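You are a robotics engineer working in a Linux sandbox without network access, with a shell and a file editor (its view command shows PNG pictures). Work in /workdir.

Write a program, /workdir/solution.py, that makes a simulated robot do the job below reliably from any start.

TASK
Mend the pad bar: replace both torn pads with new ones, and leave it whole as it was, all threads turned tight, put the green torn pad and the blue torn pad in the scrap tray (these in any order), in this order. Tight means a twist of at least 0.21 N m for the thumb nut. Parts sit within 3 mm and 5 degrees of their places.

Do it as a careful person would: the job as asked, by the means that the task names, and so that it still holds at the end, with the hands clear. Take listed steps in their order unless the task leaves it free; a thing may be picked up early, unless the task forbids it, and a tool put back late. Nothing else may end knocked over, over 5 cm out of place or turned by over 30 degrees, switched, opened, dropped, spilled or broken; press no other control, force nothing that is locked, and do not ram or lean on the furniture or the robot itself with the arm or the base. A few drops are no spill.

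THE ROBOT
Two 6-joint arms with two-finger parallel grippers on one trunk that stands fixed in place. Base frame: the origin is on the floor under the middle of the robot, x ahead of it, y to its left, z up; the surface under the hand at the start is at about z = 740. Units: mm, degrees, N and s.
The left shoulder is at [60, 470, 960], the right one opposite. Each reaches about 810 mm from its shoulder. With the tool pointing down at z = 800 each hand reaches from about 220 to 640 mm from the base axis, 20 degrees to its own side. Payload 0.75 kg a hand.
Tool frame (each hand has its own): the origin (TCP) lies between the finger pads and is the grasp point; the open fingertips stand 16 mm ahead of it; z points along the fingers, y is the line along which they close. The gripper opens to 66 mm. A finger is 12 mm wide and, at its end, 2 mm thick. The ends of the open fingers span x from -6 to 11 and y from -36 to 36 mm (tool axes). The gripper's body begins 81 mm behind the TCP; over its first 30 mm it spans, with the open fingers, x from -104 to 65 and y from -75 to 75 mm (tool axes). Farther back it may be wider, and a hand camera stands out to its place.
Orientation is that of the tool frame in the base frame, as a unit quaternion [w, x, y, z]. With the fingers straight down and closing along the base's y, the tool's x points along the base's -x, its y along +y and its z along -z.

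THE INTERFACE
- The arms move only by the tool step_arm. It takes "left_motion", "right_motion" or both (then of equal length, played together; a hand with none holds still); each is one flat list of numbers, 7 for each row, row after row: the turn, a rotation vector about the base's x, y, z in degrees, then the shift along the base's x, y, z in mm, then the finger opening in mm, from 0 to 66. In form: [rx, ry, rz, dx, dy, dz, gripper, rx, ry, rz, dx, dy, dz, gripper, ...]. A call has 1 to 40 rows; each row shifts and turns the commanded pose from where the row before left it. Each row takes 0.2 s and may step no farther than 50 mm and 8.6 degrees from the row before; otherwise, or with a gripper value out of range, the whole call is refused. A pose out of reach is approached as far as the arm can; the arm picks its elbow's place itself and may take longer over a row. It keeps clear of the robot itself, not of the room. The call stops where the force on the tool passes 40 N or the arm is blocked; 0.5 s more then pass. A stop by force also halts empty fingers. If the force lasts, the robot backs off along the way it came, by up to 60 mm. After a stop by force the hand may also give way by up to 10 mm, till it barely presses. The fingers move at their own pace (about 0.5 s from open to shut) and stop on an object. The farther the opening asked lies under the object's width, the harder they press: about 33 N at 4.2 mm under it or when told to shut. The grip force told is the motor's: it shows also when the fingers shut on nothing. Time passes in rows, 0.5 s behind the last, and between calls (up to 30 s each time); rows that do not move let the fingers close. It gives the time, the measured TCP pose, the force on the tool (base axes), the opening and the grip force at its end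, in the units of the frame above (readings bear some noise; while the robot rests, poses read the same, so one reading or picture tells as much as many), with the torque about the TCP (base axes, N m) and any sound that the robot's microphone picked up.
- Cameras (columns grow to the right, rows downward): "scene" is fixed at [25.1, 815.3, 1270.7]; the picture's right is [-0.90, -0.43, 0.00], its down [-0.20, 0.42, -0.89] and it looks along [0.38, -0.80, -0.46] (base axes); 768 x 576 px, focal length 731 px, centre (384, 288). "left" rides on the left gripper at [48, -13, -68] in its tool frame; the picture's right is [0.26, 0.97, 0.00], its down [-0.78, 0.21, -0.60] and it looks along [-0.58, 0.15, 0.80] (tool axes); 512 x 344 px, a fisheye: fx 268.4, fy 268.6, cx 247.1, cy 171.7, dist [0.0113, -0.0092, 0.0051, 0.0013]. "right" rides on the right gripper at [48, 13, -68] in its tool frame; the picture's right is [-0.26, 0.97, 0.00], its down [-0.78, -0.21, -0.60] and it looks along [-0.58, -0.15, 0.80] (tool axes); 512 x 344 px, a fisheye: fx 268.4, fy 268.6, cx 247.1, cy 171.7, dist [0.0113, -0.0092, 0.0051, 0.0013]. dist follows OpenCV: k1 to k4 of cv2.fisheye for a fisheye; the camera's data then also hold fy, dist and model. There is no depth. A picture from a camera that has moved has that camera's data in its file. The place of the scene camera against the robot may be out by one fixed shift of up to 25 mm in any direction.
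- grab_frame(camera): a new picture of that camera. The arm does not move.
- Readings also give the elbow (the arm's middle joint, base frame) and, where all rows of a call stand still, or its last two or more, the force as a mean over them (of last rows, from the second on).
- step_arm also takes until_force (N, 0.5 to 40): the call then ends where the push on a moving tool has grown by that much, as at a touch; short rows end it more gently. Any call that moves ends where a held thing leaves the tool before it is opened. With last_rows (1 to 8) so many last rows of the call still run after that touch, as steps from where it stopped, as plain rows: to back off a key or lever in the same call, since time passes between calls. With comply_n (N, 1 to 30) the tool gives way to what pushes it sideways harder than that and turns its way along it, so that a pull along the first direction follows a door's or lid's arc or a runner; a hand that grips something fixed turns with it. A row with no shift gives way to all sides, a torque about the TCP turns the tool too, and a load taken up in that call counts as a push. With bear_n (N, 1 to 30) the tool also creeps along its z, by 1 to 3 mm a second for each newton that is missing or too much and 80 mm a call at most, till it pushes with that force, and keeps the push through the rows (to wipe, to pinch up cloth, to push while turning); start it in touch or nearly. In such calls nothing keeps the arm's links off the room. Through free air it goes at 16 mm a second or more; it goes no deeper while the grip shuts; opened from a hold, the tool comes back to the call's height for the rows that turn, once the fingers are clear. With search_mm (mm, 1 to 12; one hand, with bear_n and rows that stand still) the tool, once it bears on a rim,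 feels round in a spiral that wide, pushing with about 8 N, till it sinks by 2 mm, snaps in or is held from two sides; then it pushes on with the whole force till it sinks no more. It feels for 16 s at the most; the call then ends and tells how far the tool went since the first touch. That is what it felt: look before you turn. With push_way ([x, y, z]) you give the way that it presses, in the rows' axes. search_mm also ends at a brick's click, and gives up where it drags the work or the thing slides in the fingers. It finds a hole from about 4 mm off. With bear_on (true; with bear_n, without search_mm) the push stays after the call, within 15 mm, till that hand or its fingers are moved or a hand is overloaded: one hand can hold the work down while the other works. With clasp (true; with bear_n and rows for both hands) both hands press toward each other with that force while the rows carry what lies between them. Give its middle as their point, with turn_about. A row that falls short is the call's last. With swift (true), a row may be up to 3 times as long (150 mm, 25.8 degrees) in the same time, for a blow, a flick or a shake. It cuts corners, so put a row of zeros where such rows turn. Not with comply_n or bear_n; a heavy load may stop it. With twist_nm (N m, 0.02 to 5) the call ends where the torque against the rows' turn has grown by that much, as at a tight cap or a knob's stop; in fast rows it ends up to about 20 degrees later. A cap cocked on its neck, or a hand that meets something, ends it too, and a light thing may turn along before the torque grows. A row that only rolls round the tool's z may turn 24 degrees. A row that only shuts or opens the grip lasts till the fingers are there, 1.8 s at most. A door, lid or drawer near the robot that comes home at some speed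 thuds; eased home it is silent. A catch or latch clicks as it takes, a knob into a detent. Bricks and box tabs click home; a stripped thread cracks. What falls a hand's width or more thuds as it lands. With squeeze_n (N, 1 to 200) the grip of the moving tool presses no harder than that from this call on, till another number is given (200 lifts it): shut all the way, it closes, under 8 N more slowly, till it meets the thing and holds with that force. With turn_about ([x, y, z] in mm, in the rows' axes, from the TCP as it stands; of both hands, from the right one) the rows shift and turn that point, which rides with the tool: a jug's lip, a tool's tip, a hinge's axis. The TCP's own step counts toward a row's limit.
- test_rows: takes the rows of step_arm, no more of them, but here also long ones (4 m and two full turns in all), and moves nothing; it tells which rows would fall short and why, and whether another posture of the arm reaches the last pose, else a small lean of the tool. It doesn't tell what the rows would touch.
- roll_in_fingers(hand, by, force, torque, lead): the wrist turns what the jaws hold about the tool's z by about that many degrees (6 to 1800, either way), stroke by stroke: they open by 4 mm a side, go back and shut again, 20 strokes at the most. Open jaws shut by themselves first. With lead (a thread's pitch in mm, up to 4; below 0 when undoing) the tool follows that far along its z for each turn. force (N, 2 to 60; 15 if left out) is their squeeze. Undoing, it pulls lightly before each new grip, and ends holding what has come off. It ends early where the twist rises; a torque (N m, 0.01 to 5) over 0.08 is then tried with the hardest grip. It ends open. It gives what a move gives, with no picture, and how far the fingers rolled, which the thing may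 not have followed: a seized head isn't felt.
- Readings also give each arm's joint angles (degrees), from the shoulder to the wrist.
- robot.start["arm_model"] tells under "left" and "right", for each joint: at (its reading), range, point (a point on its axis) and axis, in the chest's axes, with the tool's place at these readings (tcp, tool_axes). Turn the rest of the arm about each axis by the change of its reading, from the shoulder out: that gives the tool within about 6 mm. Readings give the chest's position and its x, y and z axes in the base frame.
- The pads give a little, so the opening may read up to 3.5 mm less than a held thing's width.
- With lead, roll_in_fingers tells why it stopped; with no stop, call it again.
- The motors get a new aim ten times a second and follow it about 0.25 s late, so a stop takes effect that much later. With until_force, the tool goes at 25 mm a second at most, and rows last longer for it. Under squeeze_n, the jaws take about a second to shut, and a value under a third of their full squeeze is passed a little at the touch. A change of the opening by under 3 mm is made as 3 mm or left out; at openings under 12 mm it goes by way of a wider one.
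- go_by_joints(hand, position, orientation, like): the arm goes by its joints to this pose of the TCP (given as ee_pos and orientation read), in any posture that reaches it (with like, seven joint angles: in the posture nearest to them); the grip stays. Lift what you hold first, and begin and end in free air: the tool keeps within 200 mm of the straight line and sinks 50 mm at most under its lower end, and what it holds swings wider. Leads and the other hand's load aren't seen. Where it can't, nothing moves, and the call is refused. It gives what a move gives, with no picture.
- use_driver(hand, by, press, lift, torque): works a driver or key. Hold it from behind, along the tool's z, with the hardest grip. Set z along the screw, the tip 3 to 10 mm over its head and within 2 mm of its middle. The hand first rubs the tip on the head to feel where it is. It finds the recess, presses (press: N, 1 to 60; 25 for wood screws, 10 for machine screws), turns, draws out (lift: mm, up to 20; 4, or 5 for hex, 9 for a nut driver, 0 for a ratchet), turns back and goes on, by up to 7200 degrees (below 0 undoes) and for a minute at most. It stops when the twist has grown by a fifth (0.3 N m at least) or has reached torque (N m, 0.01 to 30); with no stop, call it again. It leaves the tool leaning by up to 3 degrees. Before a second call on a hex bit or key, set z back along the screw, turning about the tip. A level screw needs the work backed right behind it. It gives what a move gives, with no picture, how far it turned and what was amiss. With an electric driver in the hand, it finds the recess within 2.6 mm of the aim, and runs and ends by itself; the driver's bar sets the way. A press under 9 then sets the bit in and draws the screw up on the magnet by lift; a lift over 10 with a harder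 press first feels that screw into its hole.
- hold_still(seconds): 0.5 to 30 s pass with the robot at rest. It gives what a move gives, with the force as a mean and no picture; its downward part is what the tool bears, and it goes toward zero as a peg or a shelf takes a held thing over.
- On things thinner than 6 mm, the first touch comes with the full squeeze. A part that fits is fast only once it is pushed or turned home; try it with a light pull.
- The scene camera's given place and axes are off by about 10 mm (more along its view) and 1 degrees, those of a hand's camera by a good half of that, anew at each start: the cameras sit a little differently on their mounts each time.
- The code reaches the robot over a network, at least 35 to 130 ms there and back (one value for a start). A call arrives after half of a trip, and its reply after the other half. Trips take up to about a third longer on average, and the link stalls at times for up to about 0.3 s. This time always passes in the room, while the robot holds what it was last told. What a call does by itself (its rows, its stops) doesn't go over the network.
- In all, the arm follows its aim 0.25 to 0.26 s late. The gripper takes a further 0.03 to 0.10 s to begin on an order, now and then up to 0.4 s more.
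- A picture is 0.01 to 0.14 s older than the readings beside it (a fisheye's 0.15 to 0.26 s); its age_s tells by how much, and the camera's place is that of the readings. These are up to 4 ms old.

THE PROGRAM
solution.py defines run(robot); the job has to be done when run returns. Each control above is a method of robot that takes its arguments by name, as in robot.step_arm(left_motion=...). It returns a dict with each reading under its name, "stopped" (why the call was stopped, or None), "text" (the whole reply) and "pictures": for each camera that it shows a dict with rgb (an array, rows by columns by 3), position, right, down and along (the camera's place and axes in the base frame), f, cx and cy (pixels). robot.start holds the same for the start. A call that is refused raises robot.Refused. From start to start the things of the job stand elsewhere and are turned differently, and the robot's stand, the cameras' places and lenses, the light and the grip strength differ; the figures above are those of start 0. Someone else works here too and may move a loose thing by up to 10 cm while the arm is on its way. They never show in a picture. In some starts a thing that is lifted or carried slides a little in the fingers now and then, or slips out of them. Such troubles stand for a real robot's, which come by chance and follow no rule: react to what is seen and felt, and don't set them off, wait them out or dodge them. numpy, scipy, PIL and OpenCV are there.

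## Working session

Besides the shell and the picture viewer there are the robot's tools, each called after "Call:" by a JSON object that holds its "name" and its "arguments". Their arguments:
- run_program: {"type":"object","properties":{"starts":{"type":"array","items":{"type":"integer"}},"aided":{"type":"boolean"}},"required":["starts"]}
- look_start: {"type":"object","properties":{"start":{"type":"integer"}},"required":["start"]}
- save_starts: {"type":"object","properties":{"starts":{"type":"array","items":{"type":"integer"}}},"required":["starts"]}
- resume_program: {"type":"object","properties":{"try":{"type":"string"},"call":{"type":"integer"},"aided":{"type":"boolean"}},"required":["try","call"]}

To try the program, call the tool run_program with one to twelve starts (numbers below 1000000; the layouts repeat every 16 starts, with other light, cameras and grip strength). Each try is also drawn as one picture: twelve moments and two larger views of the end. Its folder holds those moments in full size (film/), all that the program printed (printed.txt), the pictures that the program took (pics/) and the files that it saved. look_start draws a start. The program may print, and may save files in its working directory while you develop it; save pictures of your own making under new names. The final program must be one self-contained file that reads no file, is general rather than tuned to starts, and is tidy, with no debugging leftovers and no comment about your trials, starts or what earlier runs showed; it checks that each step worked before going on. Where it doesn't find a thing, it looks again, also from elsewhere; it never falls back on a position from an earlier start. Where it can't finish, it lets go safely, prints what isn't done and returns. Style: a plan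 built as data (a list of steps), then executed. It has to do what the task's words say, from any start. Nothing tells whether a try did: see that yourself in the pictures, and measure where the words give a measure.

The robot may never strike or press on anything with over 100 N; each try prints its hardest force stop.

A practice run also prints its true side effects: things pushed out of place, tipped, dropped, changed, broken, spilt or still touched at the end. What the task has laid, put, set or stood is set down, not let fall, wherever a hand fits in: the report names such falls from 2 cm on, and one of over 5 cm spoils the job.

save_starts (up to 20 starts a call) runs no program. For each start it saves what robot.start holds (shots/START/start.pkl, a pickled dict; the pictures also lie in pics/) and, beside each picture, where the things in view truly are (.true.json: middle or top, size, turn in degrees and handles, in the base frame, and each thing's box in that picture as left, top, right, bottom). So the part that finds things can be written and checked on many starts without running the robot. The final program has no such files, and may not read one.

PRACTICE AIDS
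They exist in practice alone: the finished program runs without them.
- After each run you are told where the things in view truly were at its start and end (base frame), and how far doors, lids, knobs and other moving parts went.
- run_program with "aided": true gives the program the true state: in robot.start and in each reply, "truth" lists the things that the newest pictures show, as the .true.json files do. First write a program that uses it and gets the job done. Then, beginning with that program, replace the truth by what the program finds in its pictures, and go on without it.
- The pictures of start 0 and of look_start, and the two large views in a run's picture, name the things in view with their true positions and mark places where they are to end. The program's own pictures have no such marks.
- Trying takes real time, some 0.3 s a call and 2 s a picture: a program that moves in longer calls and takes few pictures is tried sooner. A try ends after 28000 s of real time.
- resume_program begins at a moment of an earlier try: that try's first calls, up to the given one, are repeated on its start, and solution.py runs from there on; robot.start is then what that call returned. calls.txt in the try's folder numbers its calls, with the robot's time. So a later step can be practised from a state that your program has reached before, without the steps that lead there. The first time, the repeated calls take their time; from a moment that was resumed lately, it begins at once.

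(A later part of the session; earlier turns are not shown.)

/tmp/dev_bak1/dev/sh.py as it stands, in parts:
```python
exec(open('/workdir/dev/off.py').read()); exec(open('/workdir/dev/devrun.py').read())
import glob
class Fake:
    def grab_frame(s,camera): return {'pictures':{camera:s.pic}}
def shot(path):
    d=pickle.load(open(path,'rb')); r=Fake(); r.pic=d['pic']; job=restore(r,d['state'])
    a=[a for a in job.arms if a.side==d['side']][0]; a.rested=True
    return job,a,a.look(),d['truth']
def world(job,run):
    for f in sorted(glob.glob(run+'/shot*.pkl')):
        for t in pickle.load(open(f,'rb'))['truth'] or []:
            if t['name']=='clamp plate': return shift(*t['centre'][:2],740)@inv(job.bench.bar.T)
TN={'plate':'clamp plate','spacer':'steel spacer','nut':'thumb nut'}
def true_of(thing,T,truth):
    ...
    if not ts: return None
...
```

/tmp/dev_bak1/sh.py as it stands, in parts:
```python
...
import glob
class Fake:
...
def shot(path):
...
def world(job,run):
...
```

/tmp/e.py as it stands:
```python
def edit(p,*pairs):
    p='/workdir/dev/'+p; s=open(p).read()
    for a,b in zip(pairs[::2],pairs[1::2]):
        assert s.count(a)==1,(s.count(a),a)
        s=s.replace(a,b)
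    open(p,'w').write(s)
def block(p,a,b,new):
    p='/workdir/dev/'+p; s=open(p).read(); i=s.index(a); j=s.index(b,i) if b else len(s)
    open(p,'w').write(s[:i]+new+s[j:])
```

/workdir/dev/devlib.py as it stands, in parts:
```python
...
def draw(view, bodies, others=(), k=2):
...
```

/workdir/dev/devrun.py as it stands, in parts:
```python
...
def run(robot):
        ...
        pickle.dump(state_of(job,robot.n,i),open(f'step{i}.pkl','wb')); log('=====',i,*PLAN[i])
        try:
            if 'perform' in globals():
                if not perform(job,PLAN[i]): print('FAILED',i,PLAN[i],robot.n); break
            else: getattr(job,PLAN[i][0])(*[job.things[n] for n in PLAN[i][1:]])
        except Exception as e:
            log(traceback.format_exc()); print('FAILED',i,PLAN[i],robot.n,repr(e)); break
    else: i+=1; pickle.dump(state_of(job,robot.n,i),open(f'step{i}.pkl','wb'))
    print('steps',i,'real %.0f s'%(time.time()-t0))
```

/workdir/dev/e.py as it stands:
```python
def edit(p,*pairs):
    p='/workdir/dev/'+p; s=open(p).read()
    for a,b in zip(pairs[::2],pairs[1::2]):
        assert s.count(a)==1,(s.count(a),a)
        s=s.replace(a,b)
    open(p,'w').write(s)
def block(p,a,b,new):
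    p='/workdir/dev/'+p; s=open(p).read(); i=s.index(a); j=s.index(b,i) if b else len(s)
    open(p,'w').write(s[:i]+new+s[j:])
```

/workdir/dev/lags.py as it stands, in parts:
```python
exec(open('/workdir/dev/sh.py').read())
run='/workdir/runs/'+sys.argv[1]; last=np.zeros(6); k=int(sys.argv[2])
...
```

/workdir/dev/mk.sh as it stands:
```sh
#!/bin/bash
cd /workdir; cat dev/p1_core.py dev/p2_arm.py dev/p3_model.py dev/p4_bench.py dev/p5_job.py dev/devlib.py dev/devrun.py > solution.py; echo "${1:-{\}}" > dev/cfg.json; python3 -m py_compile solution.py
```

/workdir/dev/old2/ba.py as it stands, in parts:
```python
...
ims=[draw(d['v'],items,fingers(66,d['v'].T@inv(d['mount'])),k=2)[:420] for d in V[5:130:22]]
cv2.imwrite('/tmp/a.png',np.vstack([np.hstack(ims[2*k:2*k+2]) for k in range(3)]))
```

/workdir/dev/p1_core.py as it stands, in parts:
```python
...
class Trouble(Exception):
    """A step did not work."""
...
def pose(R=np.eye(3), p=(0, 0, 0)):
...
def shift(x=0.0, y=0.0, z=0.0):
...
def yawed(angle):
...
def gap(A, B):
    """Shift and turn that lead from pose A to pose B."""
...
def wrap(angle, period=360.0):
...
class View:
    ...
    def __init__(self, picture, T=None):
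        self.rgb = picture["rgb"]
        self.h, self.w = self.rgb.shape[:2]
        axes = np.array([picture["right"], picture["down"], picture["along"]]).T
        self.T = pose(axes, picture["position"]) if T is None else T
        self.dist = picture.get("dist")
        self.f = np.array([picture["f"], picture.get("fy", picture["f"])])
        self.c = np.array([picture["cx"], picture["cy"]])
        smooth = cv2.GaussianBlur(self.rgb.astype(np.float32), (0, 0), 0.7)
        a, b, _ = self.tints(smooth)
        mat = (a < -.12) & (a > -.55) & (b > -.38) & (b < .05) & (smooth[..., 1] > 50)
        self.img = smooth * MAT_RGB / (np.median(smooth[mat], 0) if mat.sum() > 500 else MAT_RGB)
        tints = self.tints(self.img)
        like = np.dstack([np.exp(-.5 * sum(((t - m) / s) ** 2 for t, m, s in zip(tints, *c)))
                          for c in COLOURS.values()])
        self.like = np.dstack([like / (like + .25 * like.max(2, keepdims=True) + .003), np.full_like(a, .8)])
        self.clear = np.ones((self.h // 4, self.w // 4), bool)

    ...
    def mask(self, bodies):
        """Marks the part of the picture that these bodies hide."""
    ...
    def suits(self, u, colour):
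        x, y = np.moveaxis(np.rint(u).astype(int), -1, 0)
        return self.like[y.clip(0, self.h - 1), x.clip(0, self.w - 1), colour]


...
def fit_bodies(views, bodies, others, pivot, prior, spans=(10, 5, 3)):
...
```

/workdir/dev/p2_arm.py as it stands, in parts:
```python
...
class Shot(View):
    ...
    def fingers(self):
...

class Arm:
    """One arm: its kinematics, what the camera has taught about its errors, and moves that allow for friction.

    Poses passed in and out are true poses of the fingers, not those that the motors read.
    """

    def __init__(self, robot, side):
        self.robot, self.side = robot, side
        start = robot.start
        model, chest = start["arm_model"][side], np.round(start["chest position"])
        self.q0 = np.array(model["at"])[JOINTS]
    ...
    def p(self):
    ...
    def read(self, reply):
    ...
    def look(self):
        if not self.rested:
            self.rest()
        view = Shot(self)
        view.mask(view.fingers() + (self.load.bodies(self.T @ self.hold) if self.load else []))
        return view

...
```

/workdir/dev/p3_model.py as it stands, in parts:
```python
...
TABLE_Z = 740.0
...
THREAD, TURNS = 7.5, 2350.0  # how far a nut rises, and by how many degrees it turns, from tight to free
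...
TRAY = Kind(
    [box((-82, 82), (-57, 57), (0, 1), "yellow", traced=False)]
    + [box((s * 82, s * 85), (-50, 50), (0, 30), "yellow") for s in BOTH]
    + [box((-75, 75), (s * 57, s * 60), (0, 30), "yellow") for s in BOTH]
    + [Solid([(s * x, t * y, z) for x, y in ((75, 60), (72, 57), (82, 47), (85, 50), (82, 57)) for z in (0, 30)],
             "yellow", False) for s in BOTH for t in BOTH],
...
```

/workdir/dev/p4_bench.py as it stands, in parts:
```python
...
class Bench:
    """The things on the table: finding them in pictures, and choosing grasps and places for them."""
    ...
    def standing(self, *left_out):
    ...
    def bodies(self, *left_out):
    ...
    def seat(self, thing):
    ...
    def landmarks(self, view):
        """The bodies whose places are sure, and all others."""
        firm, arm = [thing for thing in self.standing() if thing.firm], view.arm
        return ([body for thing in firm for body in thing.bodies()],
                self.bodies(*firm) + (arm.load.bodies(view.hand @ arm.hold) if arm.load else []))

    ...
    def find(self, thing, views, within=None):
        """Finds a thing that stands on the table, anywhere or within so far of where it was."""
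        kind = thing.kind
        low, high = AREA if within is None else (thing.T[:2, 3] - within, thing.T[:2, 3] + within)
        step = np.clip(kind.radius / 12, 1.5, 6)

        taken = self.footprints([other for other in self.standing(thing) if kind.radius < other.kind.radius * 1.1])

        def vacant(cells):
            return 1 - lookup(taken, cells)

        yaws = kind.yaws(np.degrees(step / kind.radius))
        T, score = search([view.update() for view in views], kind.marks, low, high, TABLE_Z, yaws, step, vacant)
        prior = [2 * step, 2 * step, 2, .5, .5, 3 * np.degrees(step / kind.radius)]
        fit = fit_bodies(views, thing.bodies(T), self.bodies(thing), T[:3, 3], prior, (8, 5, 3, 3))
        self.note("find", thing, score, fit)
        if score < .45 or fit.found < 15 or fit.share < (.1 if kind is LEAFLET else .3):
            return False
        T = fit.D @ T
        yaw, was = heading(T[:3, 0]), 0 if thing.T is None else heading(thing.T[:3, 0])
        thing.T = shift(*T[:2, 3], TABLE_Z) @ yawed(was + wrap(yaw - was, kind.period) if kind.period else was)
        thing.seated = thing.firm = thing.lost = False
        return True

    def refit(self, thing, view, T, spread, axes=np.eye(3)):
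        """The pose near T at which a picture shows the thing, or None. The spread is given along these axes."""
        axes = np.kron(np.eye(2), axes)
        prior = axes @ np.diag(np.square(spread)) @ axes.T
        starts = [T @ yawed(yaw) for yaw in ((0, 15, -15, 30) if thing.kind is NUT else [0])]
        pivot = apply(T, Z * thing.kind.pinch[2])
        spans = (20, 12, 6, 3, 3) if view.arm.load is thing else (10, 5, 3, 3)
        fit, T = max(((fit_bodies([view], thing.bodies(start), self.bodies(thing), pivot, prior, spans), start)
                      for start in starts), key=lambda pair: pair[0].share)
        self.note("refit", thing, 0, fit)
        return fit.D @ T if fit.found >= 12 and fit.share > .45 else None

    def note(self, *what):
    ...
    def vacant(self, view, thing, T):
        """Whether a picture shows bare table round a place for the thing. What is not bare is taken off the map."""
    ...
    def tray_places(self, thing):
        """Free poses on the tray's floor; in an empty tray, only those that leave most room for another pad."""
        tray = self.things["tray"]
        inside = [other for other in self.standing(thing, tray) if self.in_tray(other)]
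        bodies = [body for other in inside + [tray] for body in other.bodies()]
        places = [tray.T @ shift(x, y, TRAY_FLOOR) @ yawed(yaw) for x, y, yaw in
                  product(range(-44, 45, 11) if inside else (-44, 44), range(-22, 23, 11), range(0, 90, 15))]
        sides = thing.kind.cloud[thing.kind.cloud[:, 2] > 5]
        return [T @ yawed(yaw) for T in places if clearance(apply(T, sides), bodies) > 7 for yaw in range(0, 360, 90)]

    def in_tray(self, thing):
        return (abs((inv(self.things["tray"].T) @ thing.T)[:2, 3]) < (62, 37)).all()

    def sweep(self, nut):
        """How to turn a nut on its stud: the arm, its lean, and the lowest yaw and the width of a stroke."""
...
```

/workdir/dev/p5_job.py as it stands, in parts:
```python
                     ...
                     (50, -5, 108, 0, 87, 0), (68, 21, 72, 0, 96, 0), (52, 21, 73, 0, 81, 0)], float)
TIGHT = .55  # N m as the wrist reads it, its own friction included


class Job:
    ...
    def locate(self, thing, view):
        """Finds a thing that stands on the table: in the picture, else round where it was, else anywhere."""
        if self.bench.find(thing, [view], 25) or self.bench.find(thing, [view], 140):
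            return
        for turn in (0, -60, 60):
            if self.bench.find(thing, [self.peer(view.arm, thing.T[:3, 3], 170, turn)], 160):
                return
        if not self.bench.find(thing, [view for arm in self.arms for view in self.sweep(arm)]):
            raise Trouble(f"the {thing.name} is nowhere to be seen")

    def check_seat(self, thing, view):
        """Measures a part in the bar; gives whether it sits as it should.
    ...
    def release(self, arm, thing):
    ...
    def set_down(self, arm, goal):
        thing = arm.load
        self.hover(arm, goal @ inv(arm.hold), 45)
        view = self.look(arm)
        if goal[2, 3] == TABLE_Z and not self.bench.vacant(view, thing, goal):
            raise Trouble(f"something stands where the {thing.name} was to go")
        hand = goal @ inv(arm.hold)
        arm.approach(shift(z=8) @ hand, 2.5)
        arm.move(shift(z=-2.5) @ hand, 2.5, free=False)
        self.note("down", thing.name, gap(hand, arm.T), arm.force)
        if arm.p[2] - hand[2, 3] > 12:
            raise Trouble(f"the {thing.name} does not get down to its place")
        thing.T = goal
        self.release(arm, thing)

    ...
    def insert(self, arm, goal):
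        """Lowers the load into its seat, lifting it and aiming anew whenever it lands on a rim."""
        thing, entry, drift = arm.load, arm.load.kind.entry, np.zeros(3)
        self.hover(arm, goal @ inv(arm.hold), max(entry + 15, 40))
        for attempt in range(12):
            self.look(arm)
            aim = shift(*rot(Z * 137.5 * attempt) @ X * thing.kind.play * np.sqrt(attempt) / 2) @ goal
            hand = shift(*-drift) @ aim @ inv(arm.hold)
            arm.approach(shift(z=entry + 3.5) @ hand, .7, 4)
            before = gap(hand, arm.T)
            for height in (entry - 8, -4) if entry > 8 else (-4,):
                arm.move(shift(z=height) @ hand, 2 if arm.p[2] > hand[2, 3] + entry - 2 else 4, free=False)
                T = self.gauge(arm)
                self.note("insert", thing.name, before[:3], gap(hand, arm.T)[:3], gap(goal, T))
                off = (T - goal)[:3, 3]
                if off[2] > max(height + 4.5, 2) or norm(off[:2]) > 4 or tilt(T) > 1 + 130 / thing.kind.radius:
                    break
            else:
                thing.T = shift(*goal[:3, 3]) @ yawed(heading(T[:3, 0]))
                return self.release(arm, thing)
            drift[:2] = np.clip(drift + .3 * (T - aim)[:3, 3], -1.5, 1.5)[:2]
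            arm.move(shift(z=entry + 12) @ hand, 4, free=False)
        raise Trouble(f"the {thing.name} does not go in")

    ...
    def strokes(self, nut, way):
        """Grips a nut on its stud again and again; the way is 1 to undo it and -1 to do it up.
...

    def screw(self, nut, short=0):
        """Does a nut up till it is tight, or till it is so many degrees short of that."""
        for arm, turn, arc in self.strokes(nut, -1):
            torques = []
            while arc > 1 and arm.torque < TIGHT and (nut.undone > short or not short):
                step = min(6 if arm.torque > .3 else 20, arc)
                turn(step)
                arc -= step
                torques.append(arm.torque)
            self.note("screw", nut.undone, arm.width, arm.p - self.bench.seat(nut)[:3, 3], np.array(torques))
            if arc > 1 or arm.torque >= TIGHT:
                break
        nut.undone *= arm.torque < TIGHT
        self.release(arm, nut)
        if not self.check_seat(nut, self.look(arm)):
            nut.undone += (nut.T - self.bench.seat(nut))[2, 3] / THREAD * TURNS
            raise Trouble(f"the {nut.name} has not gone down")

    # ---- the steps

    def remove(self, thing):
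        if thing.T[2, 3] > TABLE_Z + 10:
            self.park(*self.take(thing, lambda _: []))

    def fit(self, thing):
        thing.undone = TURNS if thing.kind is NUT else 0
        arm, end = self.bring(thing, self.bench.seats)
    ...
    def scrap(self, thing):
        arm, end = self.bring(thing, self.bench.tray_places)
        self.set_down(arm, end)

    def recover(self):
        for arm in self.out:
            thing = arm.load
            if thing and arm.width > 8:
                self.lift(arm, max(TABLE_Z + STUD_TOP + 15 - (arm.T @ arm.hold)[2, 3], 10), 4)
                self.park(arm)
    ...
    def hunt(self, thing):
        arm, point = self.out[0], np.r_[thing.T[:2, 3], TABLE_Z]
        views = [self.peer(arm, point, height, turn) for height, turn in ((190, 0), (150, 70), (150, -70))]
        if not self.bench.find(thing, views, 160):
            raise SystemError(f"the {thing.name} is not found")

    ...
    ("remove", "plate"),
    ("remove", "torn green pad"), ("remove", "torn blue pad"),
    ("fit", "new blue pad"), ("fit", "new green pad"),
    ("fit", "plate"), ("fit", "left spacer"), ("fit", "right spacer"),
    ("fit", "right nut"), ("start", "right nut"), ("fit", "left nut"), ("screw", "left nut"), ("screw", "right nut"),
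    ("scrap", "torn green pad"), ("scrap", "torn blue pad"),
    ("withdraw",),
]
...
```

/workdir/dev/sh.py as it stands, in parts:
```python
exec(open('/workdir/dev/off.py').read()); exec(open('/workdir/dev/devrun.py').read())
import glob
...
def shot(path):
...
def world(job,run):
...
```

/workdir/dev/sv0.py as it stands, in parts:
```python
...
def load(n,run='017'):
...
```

```bash
cd /workdir; cat > /tmp/ed.py <<'EOF'
import sys; sys.path.insert(0,'/workdir/dev')
from e import *
block('p5_job.py','    def screw(self, nut, short=0):','    # ---- the steps','''    def screw(self, nut, short=0):
        """Does a nut up till it is tight, or till it is so many degrees short of that."""
        torques, tight = [0.0] * 10, False
        for arm, turn, arc in self.strokes(nut, -1):
            while arc > 1 and not tight and (nut.undone > short or not short):
                step = min(6 if arm.torque > .3 else 20, arc)
                turn(step)
                arc -= step
                torques.append(arm.torque)
                tight = arm.torque >= TIGHT or np.mean(torques[-10:]) >= SLIPPING
            self.note("screw", nut.undone, arm.width, arm.p - self.bench.seat(nut)[:3, 3], np.array(torques[-12:]))
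            if arc > 1 or tight:
                break
        nut.undone *= not tight
        self.release(arm, nut)
        if not self.check_seat(nut, self.look(arm)):
            nut.undone += (nut.T - self.bench.seat(nut))[2, 3] / THREAD * TURNS
            raise Trouble(f"the {nut.name} has not gone down")

''')
edit('p5_job.py','''TIGHT = .55  # N m as the wrist reads it, its own friction included
''','''# N m as the wrist reads it, its own friction included: at a tight nut, and on average while the fingers slip round it.
TIGHT, SLIPPING = .55, .36
''',
'off[2] > max(height + 4.5, 2) or','off[2] > max(height + 4.5, slack) or',
'''            hand = shift(*-drift) @ aim @ inv(arm.hold)
''','''            hand = shift(*-drift) @ aim @ inv(arm.hold)
            slack = min(entry / 6 + attempt / 7, 2)
''',
'''("screw", "left nut"), ("screw", "right nut"),
''','''("screw", "left nut"), ("screw", "right nut"),
    ("screw", "left nut"),
''',
'''        if goal[2, 3] == TABLE_Z and not self.bench.vacant(view, thing, goal):
            raise Trouble(f"something stands where the {thing.name} was to go")
''','''        if goal[2, 3] > TABLE_Z:
            tray = self.things["tray"]
            was = tray.T
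            self.locate(tray, view)
            self.note("tray", gap(was, tray.T))
            if norm(gap(was, tray.T)) > 15 or (view.q != arm.q).any():
                raise Trouble("the tray is not where it was")
            goal = tray.T @ inv(was) @ goal
        elif not self.bench.vacant(view, thing, goal):
            raise Trouble(f"something stands where the {thing.name} was to go")
''',
'''        self.set_down(arm, end)

    def recover''','''        self.set_down(arm, end)
        T = self.bench.refit(thing, self.look(arm), thing.T, [4, 4, 3, 2, 2, 5])
        if T is None or not self.bench.in_tray(T):
            thing.lost = True
            raise Trouble(f"the {thing.name} is not in the tray")

    def recover''',
'''            raise SystemError(f"the {thing.name} is not found")''','''            self.sweep(arm)
            raise SystemError(f"the {thing.name} is not found")''')
edit('p4_bench.py','''    def in_tray(self, thing):
        return (abs((inv(self.things["tray"].T) @ thing.T)[:2, 3]) < (62, 37)).all()''','''    def in_tray(self, T):
        return (abs((inv(self.things["tray"].T) @ T)[:2, 3]) < (66, 41)).all()''',
'if self.in_tray(other)]','if self.in_tray(other.T)]',
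'''        thing.T = shift(*T[:2, 3], TABLE_Z) @ yawed(was + wrap(yaw - was, kind.period) if kind.period else was)
''','''        T = shift(*T[:2, 3], TABLE_Z) @ yawed(was + wrap(yaw - was, kind.period) if kind.period else was)
        if kind is TRAY and thing.T is not None:
            for other in self.standing(thing):
                if other.T[2, 3] > TABLE_Z and self.in_tray(other.T):
                    other.T = T @ inv(thing.T) @ other.T
        thing.T = T
''',
'''        fit = fit_bodies(views, thing.bodies(T), self.bodies(thing), T[:3, 3], prior, (8, 5, 3, 3))''',
'''        fit = fit_bodies(views, thing.bodies(T), self.bodies(thing) + views[0].held(), T[:3, 3], prior, (8, 5, 3, 3))''',
'''        firm, arm = [thing for thing in self.standing() if thing.firm], view.arm
        return ([body for thing in firm for body in thing.bodies()],
                self.bodies(*firm) + (arm.load.bodies(view.hand @ arm.hold) if arm.load else []))''',
'''        firm = [thing for thing in self.standing() if thing.firm]
        return [body for thing in firm for body in thing.bodies()], self.bodies(*firm) + view.held()''')
edit('p2_arm.py','''

class Arm:''','''
    def held(self):
        return self.arm.load.bodies(self.hand @ self.arm.hold) if self.arm.load else []


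class Arm:''',
'view.mask(view.fingers() + (self.load.bodies(self.T @ self.hold) if self.load else []))','view.mask(view.fingers() + view.held())')
EOF
python3 /tmp/ed.py && dev/mk.sh '{}'
```

```text
(no output)
```

```bash
cd /workdir; cat > /tmp/ed.py <<'EOF'
import sys; sys.path.insert(0,'/workdir/dev')
from e import *
edit('p1_core.py','''        self.like = np.dstack([like / (like + .25 * like.max(2, keepdims=True) + .003), np.full_like(a, .8)])
''','''        like /= like + .25 * like.max(2, keepdims=True) + .003
        self.like = np.dstack([like, np.full_like(a, .8)]).astype(np.float16)
''','return self.like[y.clip(0, self.h - 1), x.clip(0, self.w - 1), colour]','return self.like[y.clip(0, self.h - 1), x.clip(0, self.w - 1), colour].astype(np.float32)')
edit('devrun.py',"print('steps',i,'real %.0f s'%(time.time()-t0))","import resource; print('steps',i,'real %.0f s'%(time.time()-t0),'cpu %.0f'%time.process_time(),'MB',resource.getrusage(0).ru_maxrss//1000)")
EOF
python3 /tmp/ed.py && dev/mk.sh '{}'; cat > /tmp/t.py <<'EOF'
exec(open('/workdir/dev/sh.py').read())
fs=sorted(glob.glob('/workdir/runs/042_start48/shot*.pkl'))
for f in fs[-8:]:
    job,a,v,tr=shot(f); tray=job.things['tray']; was=tray.T
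    print(f[-8:],a.load and a.load.name,job.bench.find(tray,[v],25),gap(was,tray.T))
    for n in ('torn green pad','torn blue pad'):
        t=job.things[n]
        if job.bench.in_tray(t.T): 
            T=job.bench.refit(t,v,t.T,[4,4,3,2,2,5]); print('  ',n,T is not None and gap(t.T,T))
EOF
python3 /tmp/t.py
```

```text
0910.pkl torn green pad False [0. 0. 0. 0. 0. 0.]
0920.pkl None False [0. 0. 0. 0. 0. 0.]
   torn green pad False
0929.pkl torn blue pad False [0. 0. 0. 0. 0. 0.]
   torn green pad False
0932.pkl torn blue pad False [0. 0. 0. 0. 0. 0.]
   torn green pad False
0939.pkl None False [0. 0. 0. 0. 0. 0.]
   torn green pad False
0944.pkl None False [0. 0. 0. 0. 0. 0.]
   torn green pad False
0952.pkl torn blue pad False [0. 0. 0. 0. 0. 0.]
   torn green pad False
0955.pkl torn blue pad False [0. 0. 0. 0. 0. 0.]
   torn green pad [ 0.01 -0.68 -0.55  0.18 -0.42 -0.19]
```

```bash
cd /workdir; ls runs/042_start48/shot09*; cat > /tmp/t.py <<'EOF'
exec(open('/workdir/dev/sh.py').read())
Bench.note=lambda s,w,t,score,fit: print('   ',w,t.name,'%.2f'%score,*((fit.found,'%.2f'%fit.share,fit.x) if fit else ()))
ims=[]
for r,ns in (('042_start48',(910,955)),('042_start58',(1246,1292))):
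  fs=sorted(glob.glob(f'/workdir/runs/{r}/shot*.pkl'))
  for n in ns:
    f=min(fs,key=lambda f:abs(int(f[-8:-4])-n))
    job,a,v,tr=shot(f); tray=job.things['tray']; was=tray.T
    ims.append(draw(v,tray.bodies(),job.bench.bodies(tray)+v.fingers()+v.held(),1))
    print(f[-8:],a.load and a.load.name,job.bench.find(tray,[v],25),gap(was,tray.T), gap(world(job,f'/workdir/runs/{r}')@was, shift()), [t for t in tr if 'tray' in t['name']])
cv2.imwrite('/tmp/a.png',np.vstack([np.hstack(ims[:2]),np.hstack(ims[2:])]))
EOF
python3 /tmp/t.py
```

```text
runs/042_start48/shot0907.pkl
runs/042_start48/shot0910.pkl
runs/042_start48/shot0920.pkl
runs/042_start48/shot0929.pkl
runs/042_start48/shot0932.pkl
runs/042_start48/shot0939.pkl
runs/042_start48/shot0944.pkl
runs/042_start48/shot0952.pkl
runs/042_start48/shot0955.pkl
    find tray 0.46 11 0.08 [ 1.43 -0.08 -0.57 -0.2   0.1   0.6 ]
0910.pkl torn green pad False [0. 0. 0. 0. 0. 0.] [-511.9   126.48 -740.      0.      0.    -89.49] [{'name': 'scrap tray', 'centre': [510.0, -125.0, 755.0], 'size': [170.0, 120.0, 30.0], 'yaw': -90.0, 'tilt': 0, 'foot_top_z': [740.0, 770.0]}]
    find tray 0.39 78 1.00 [-1.2  -7.28 -1.64  0.01  0.31 -2.29]
0955.pkl torn blue pad False [0. 0. 0. 0. 0. 0.] [-511.9   126.48 -740.      0.      0.    -89.49] [{'name': 'scrap tray', 'top': [510.0, -125.0, 744.0], 'size': [164.0, 114.0], 'yaw': -90.0}, {'name': 'scrap tray', 'centre': [510.0, -125.0, 755.0], 'size': [170.0, 120.0, 30.0], 'yaw': -90.0, 'tilt': 0, 'foot_top_z': [740.0, 770.0]}]
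    find tray 0.20 0 0.00 [0. 0. 0. 0. 0. 0.]
1245.pkl torn green pad False [0. 0. 0. 0. 0. 0.] [-612.75  177.68 -740.     -0.     -0.    -90.11] [{'name': 'scrap tray', 'top': [610.0, -175.0, 744.0], 'size': [164.0, 114.0], 'yaw': -90.0}, {'name': 'scrap tray', 'centre': [610.0, -175.0, 755.0], 'size': [170.0, 120.0, 30.0], 'yaw': -90.0, 'tilt': 0, 'foot_top_z': [740.0, 770.0]}]
    find tray 0.20 0 0.00 [0. 0. 0. 0. 0. 0.]
1291.pkl torn blue pad False [0. 0. 0. 0. 0. 0.] [-612.75  177.68 -740.     -0.     -0.    -90.11] [{'name': 'scrap tray', 'top': [610.0, -175.0, 744.0], 'size': [164.0, 114.0], 'yaw': -90.0}, {'name': 'scrap tray', 'centre': [610.0, -175.0, 755.0], 'size': [170.0, 120.0, 30.0], 'yaw': -90.0, 'tilt': 0, 'foot_top_z': [740.0, 770.0]}]
```

View /tmp/a.png

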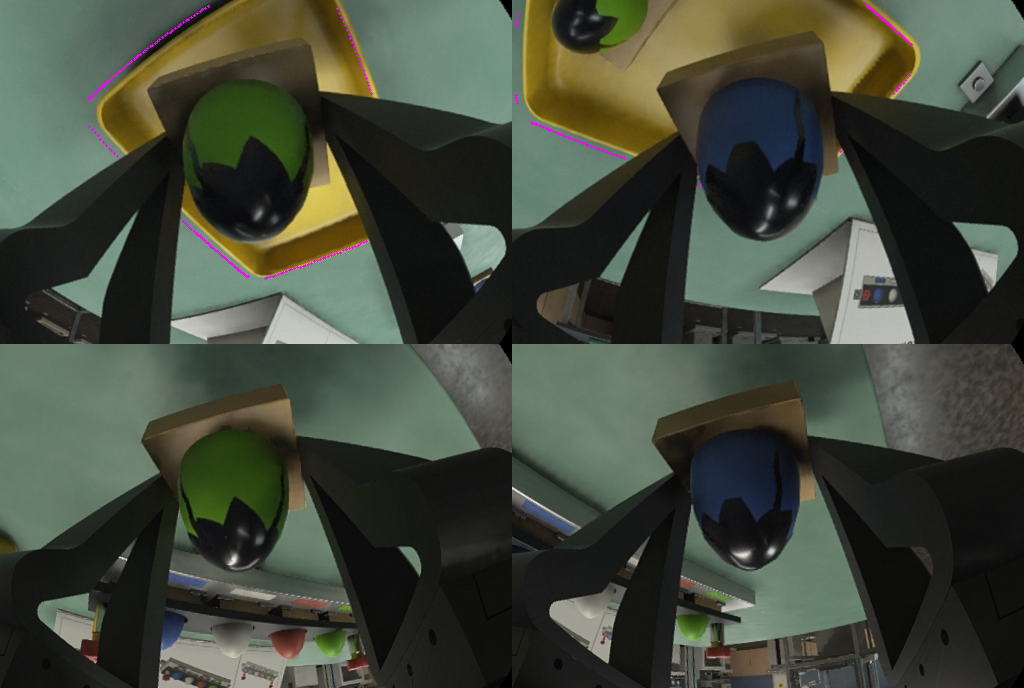

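```bash
cd /workdir; cat > /tmp/ed.py <<'EOF'
import sys; sys.path.insert(0,'/workdir/dev')
from e import *
edit('p5_job.py','''            tray = self.things["tray"]
            was = tray.T
            self.locate(tray, view)
            self.note("tray", gap(was, tray.T))
            if norm(gap(was, tray.T)) > 15 or (view.q != arm.q).any():
                raise Trouble("the tray is not where it was")
            goal = tray.T @ inv(was) @ goal
''','''            tray = self.things["tray"]
            T = self.bench.refit(tray, view, tray.T, [5, 5, 1, .3, .3, 2])
            self.note("tray", T is not None and gap(tray.T, T))
            if T is None or norm(gap(tray.T, T)) > 15:
                tray.lost = True
                raise Trouble("the tray is not where it was")
            goal = shift(*(T @ inv(tray.T) @ goal)[:2, 3], goal[2, 3]) @ pose(goal[:3, :3])
''')
edit('p4_bench.py','''        spans = (20, 12, 6, 3, 3) if view.arm.load is thing else (10, 5, 3, 3)
        fit, T = max(((fit_bodies([view], thing.bodies(start), self.bodies(thing), pivot, prior, spans), start)
''','''        spans = (20, 12, 6, 3, 3) if view.arm.load else (10, 5, 3, 3)
        others = self.bodies(thing) + ([] if view.arm.load is thing else view.held())
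        fit, T = max(((fit_bodies([view], thing.bodies(start), others, pivot, prior, spans), start)
''')
EOF
python3 /tmp/ed.py; cat > /tmp/t.py <<'EOF'
exec(open('/workdir/dev/sh.py').read())
Bench.note=lambda s,w,t,score,fit: print('   ',w,t.name,'%.2f'%score,*((fit.found,'%.2f'%fit.share,fit.x) if fit else ()))
for r in ('042_start48','042_start58'):
  for f in sorted(glob.glob(f'/workdir/runs/{r}/shot*.pkl'))[-14:]:
    job,a,v,tr=shot(f); tray=job.things['tray']
    if a.load and norm(a.p[:2]-tray.T[:2,3])<80:
        print(f)
        for d in ((0,0),(30,0),(0,30),(-20,20),(0,-60)):
            job.bench.refit(tray,v,shift(*d)@tray.T,[5,5,1,.3,.3,2])
EOF
python3 /tmp/t.py;  dev/mk.sh '{}'
```

```text
/workdir/runs/042_start48/shot0910.pkl
    refit tray 0.00 109 0.91 [-3.19  3.55 -1.46  0.34  0.2   0.49]
    refit tray 0.00 59 0.54 [-0.44  0.11 -0.88 -0.08  0.09  0.88]
    refit tray 0.00 34 0.39 [-0.38  0.09 -1.33  0.1   0.05  0.64]
    refit tray 0.00 0 0.00 [ 2.4  -5.78 -0.3  -0.03  0.01 -0.84]
    refit tray 0.00 42 0.49 [-9.88  1.07 -1.89 -0.02  0.08  0.19]
/workdir/runs/042_start48/shot0955.pkl
    refit tray 0.00 77 0.97 [-2.19  3.75 -1.64  0.04  0.18  0.24]
    refit tray 0.00 21 0.22 [1.   1.91 0.27 0.01 0.02 0.84]
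    refit tray 0.00 33 0.39 [ 0.46  0.17 -0.79  0.02  0.06 -0.48]
    refit tray 0.00 27 0.36 [  0.7  -14.31  -0.81  -0.05  -0.06   1.51]
    refit tray 0.00 24 0.63 [-10.37   1.81  -0.44  -0.01   0.02   0.38]
/workdir/runs/042_start58/shot1248.pkl
    refit tray 0.00 57 0.80 [-3.29  6.2  -0.65  0.04  0.02 -0.34]
    refit tray 0.00 29 0.25 [ 2.11  4.25 -0.5  -0.07  0.03  0.16]
    refit tray 0.00 13 0.20 [-2.07  0.1  -0.17 -0.02  0.01 -0.  ]
    refit tray 0.00 0 0.00 [ 3.96  0.45  0.03 -0.01  0.   -0.78]
    refit tray 0.00 37 0.50 [-7.06  0.42 -0.67  0.01  0.03 -0.51]
/workdir/runs/042_start58/shot1294.pkl
    refit tray 0.00 55 0.62 [-2.35  2.69  0.91 -0.12  0.04 -0.15]
    refit tray 0.00 26 0.20 [-0.56  1.04  0.94 -0.07  0.05 -0.08]
    refit tray 0.00 18 0.26 [ 1.75  2.09 -0.69  0.07  0.05  0.84]
    refit tray 0.00 44 0.61 [ -0.89 -16.33   0.95  -0.09  -0.01  -0.21]
    refit tray 0.00 9 0.16 [-0.83  0.02 -0.09 -0.01  0.01  1.2 ]
```

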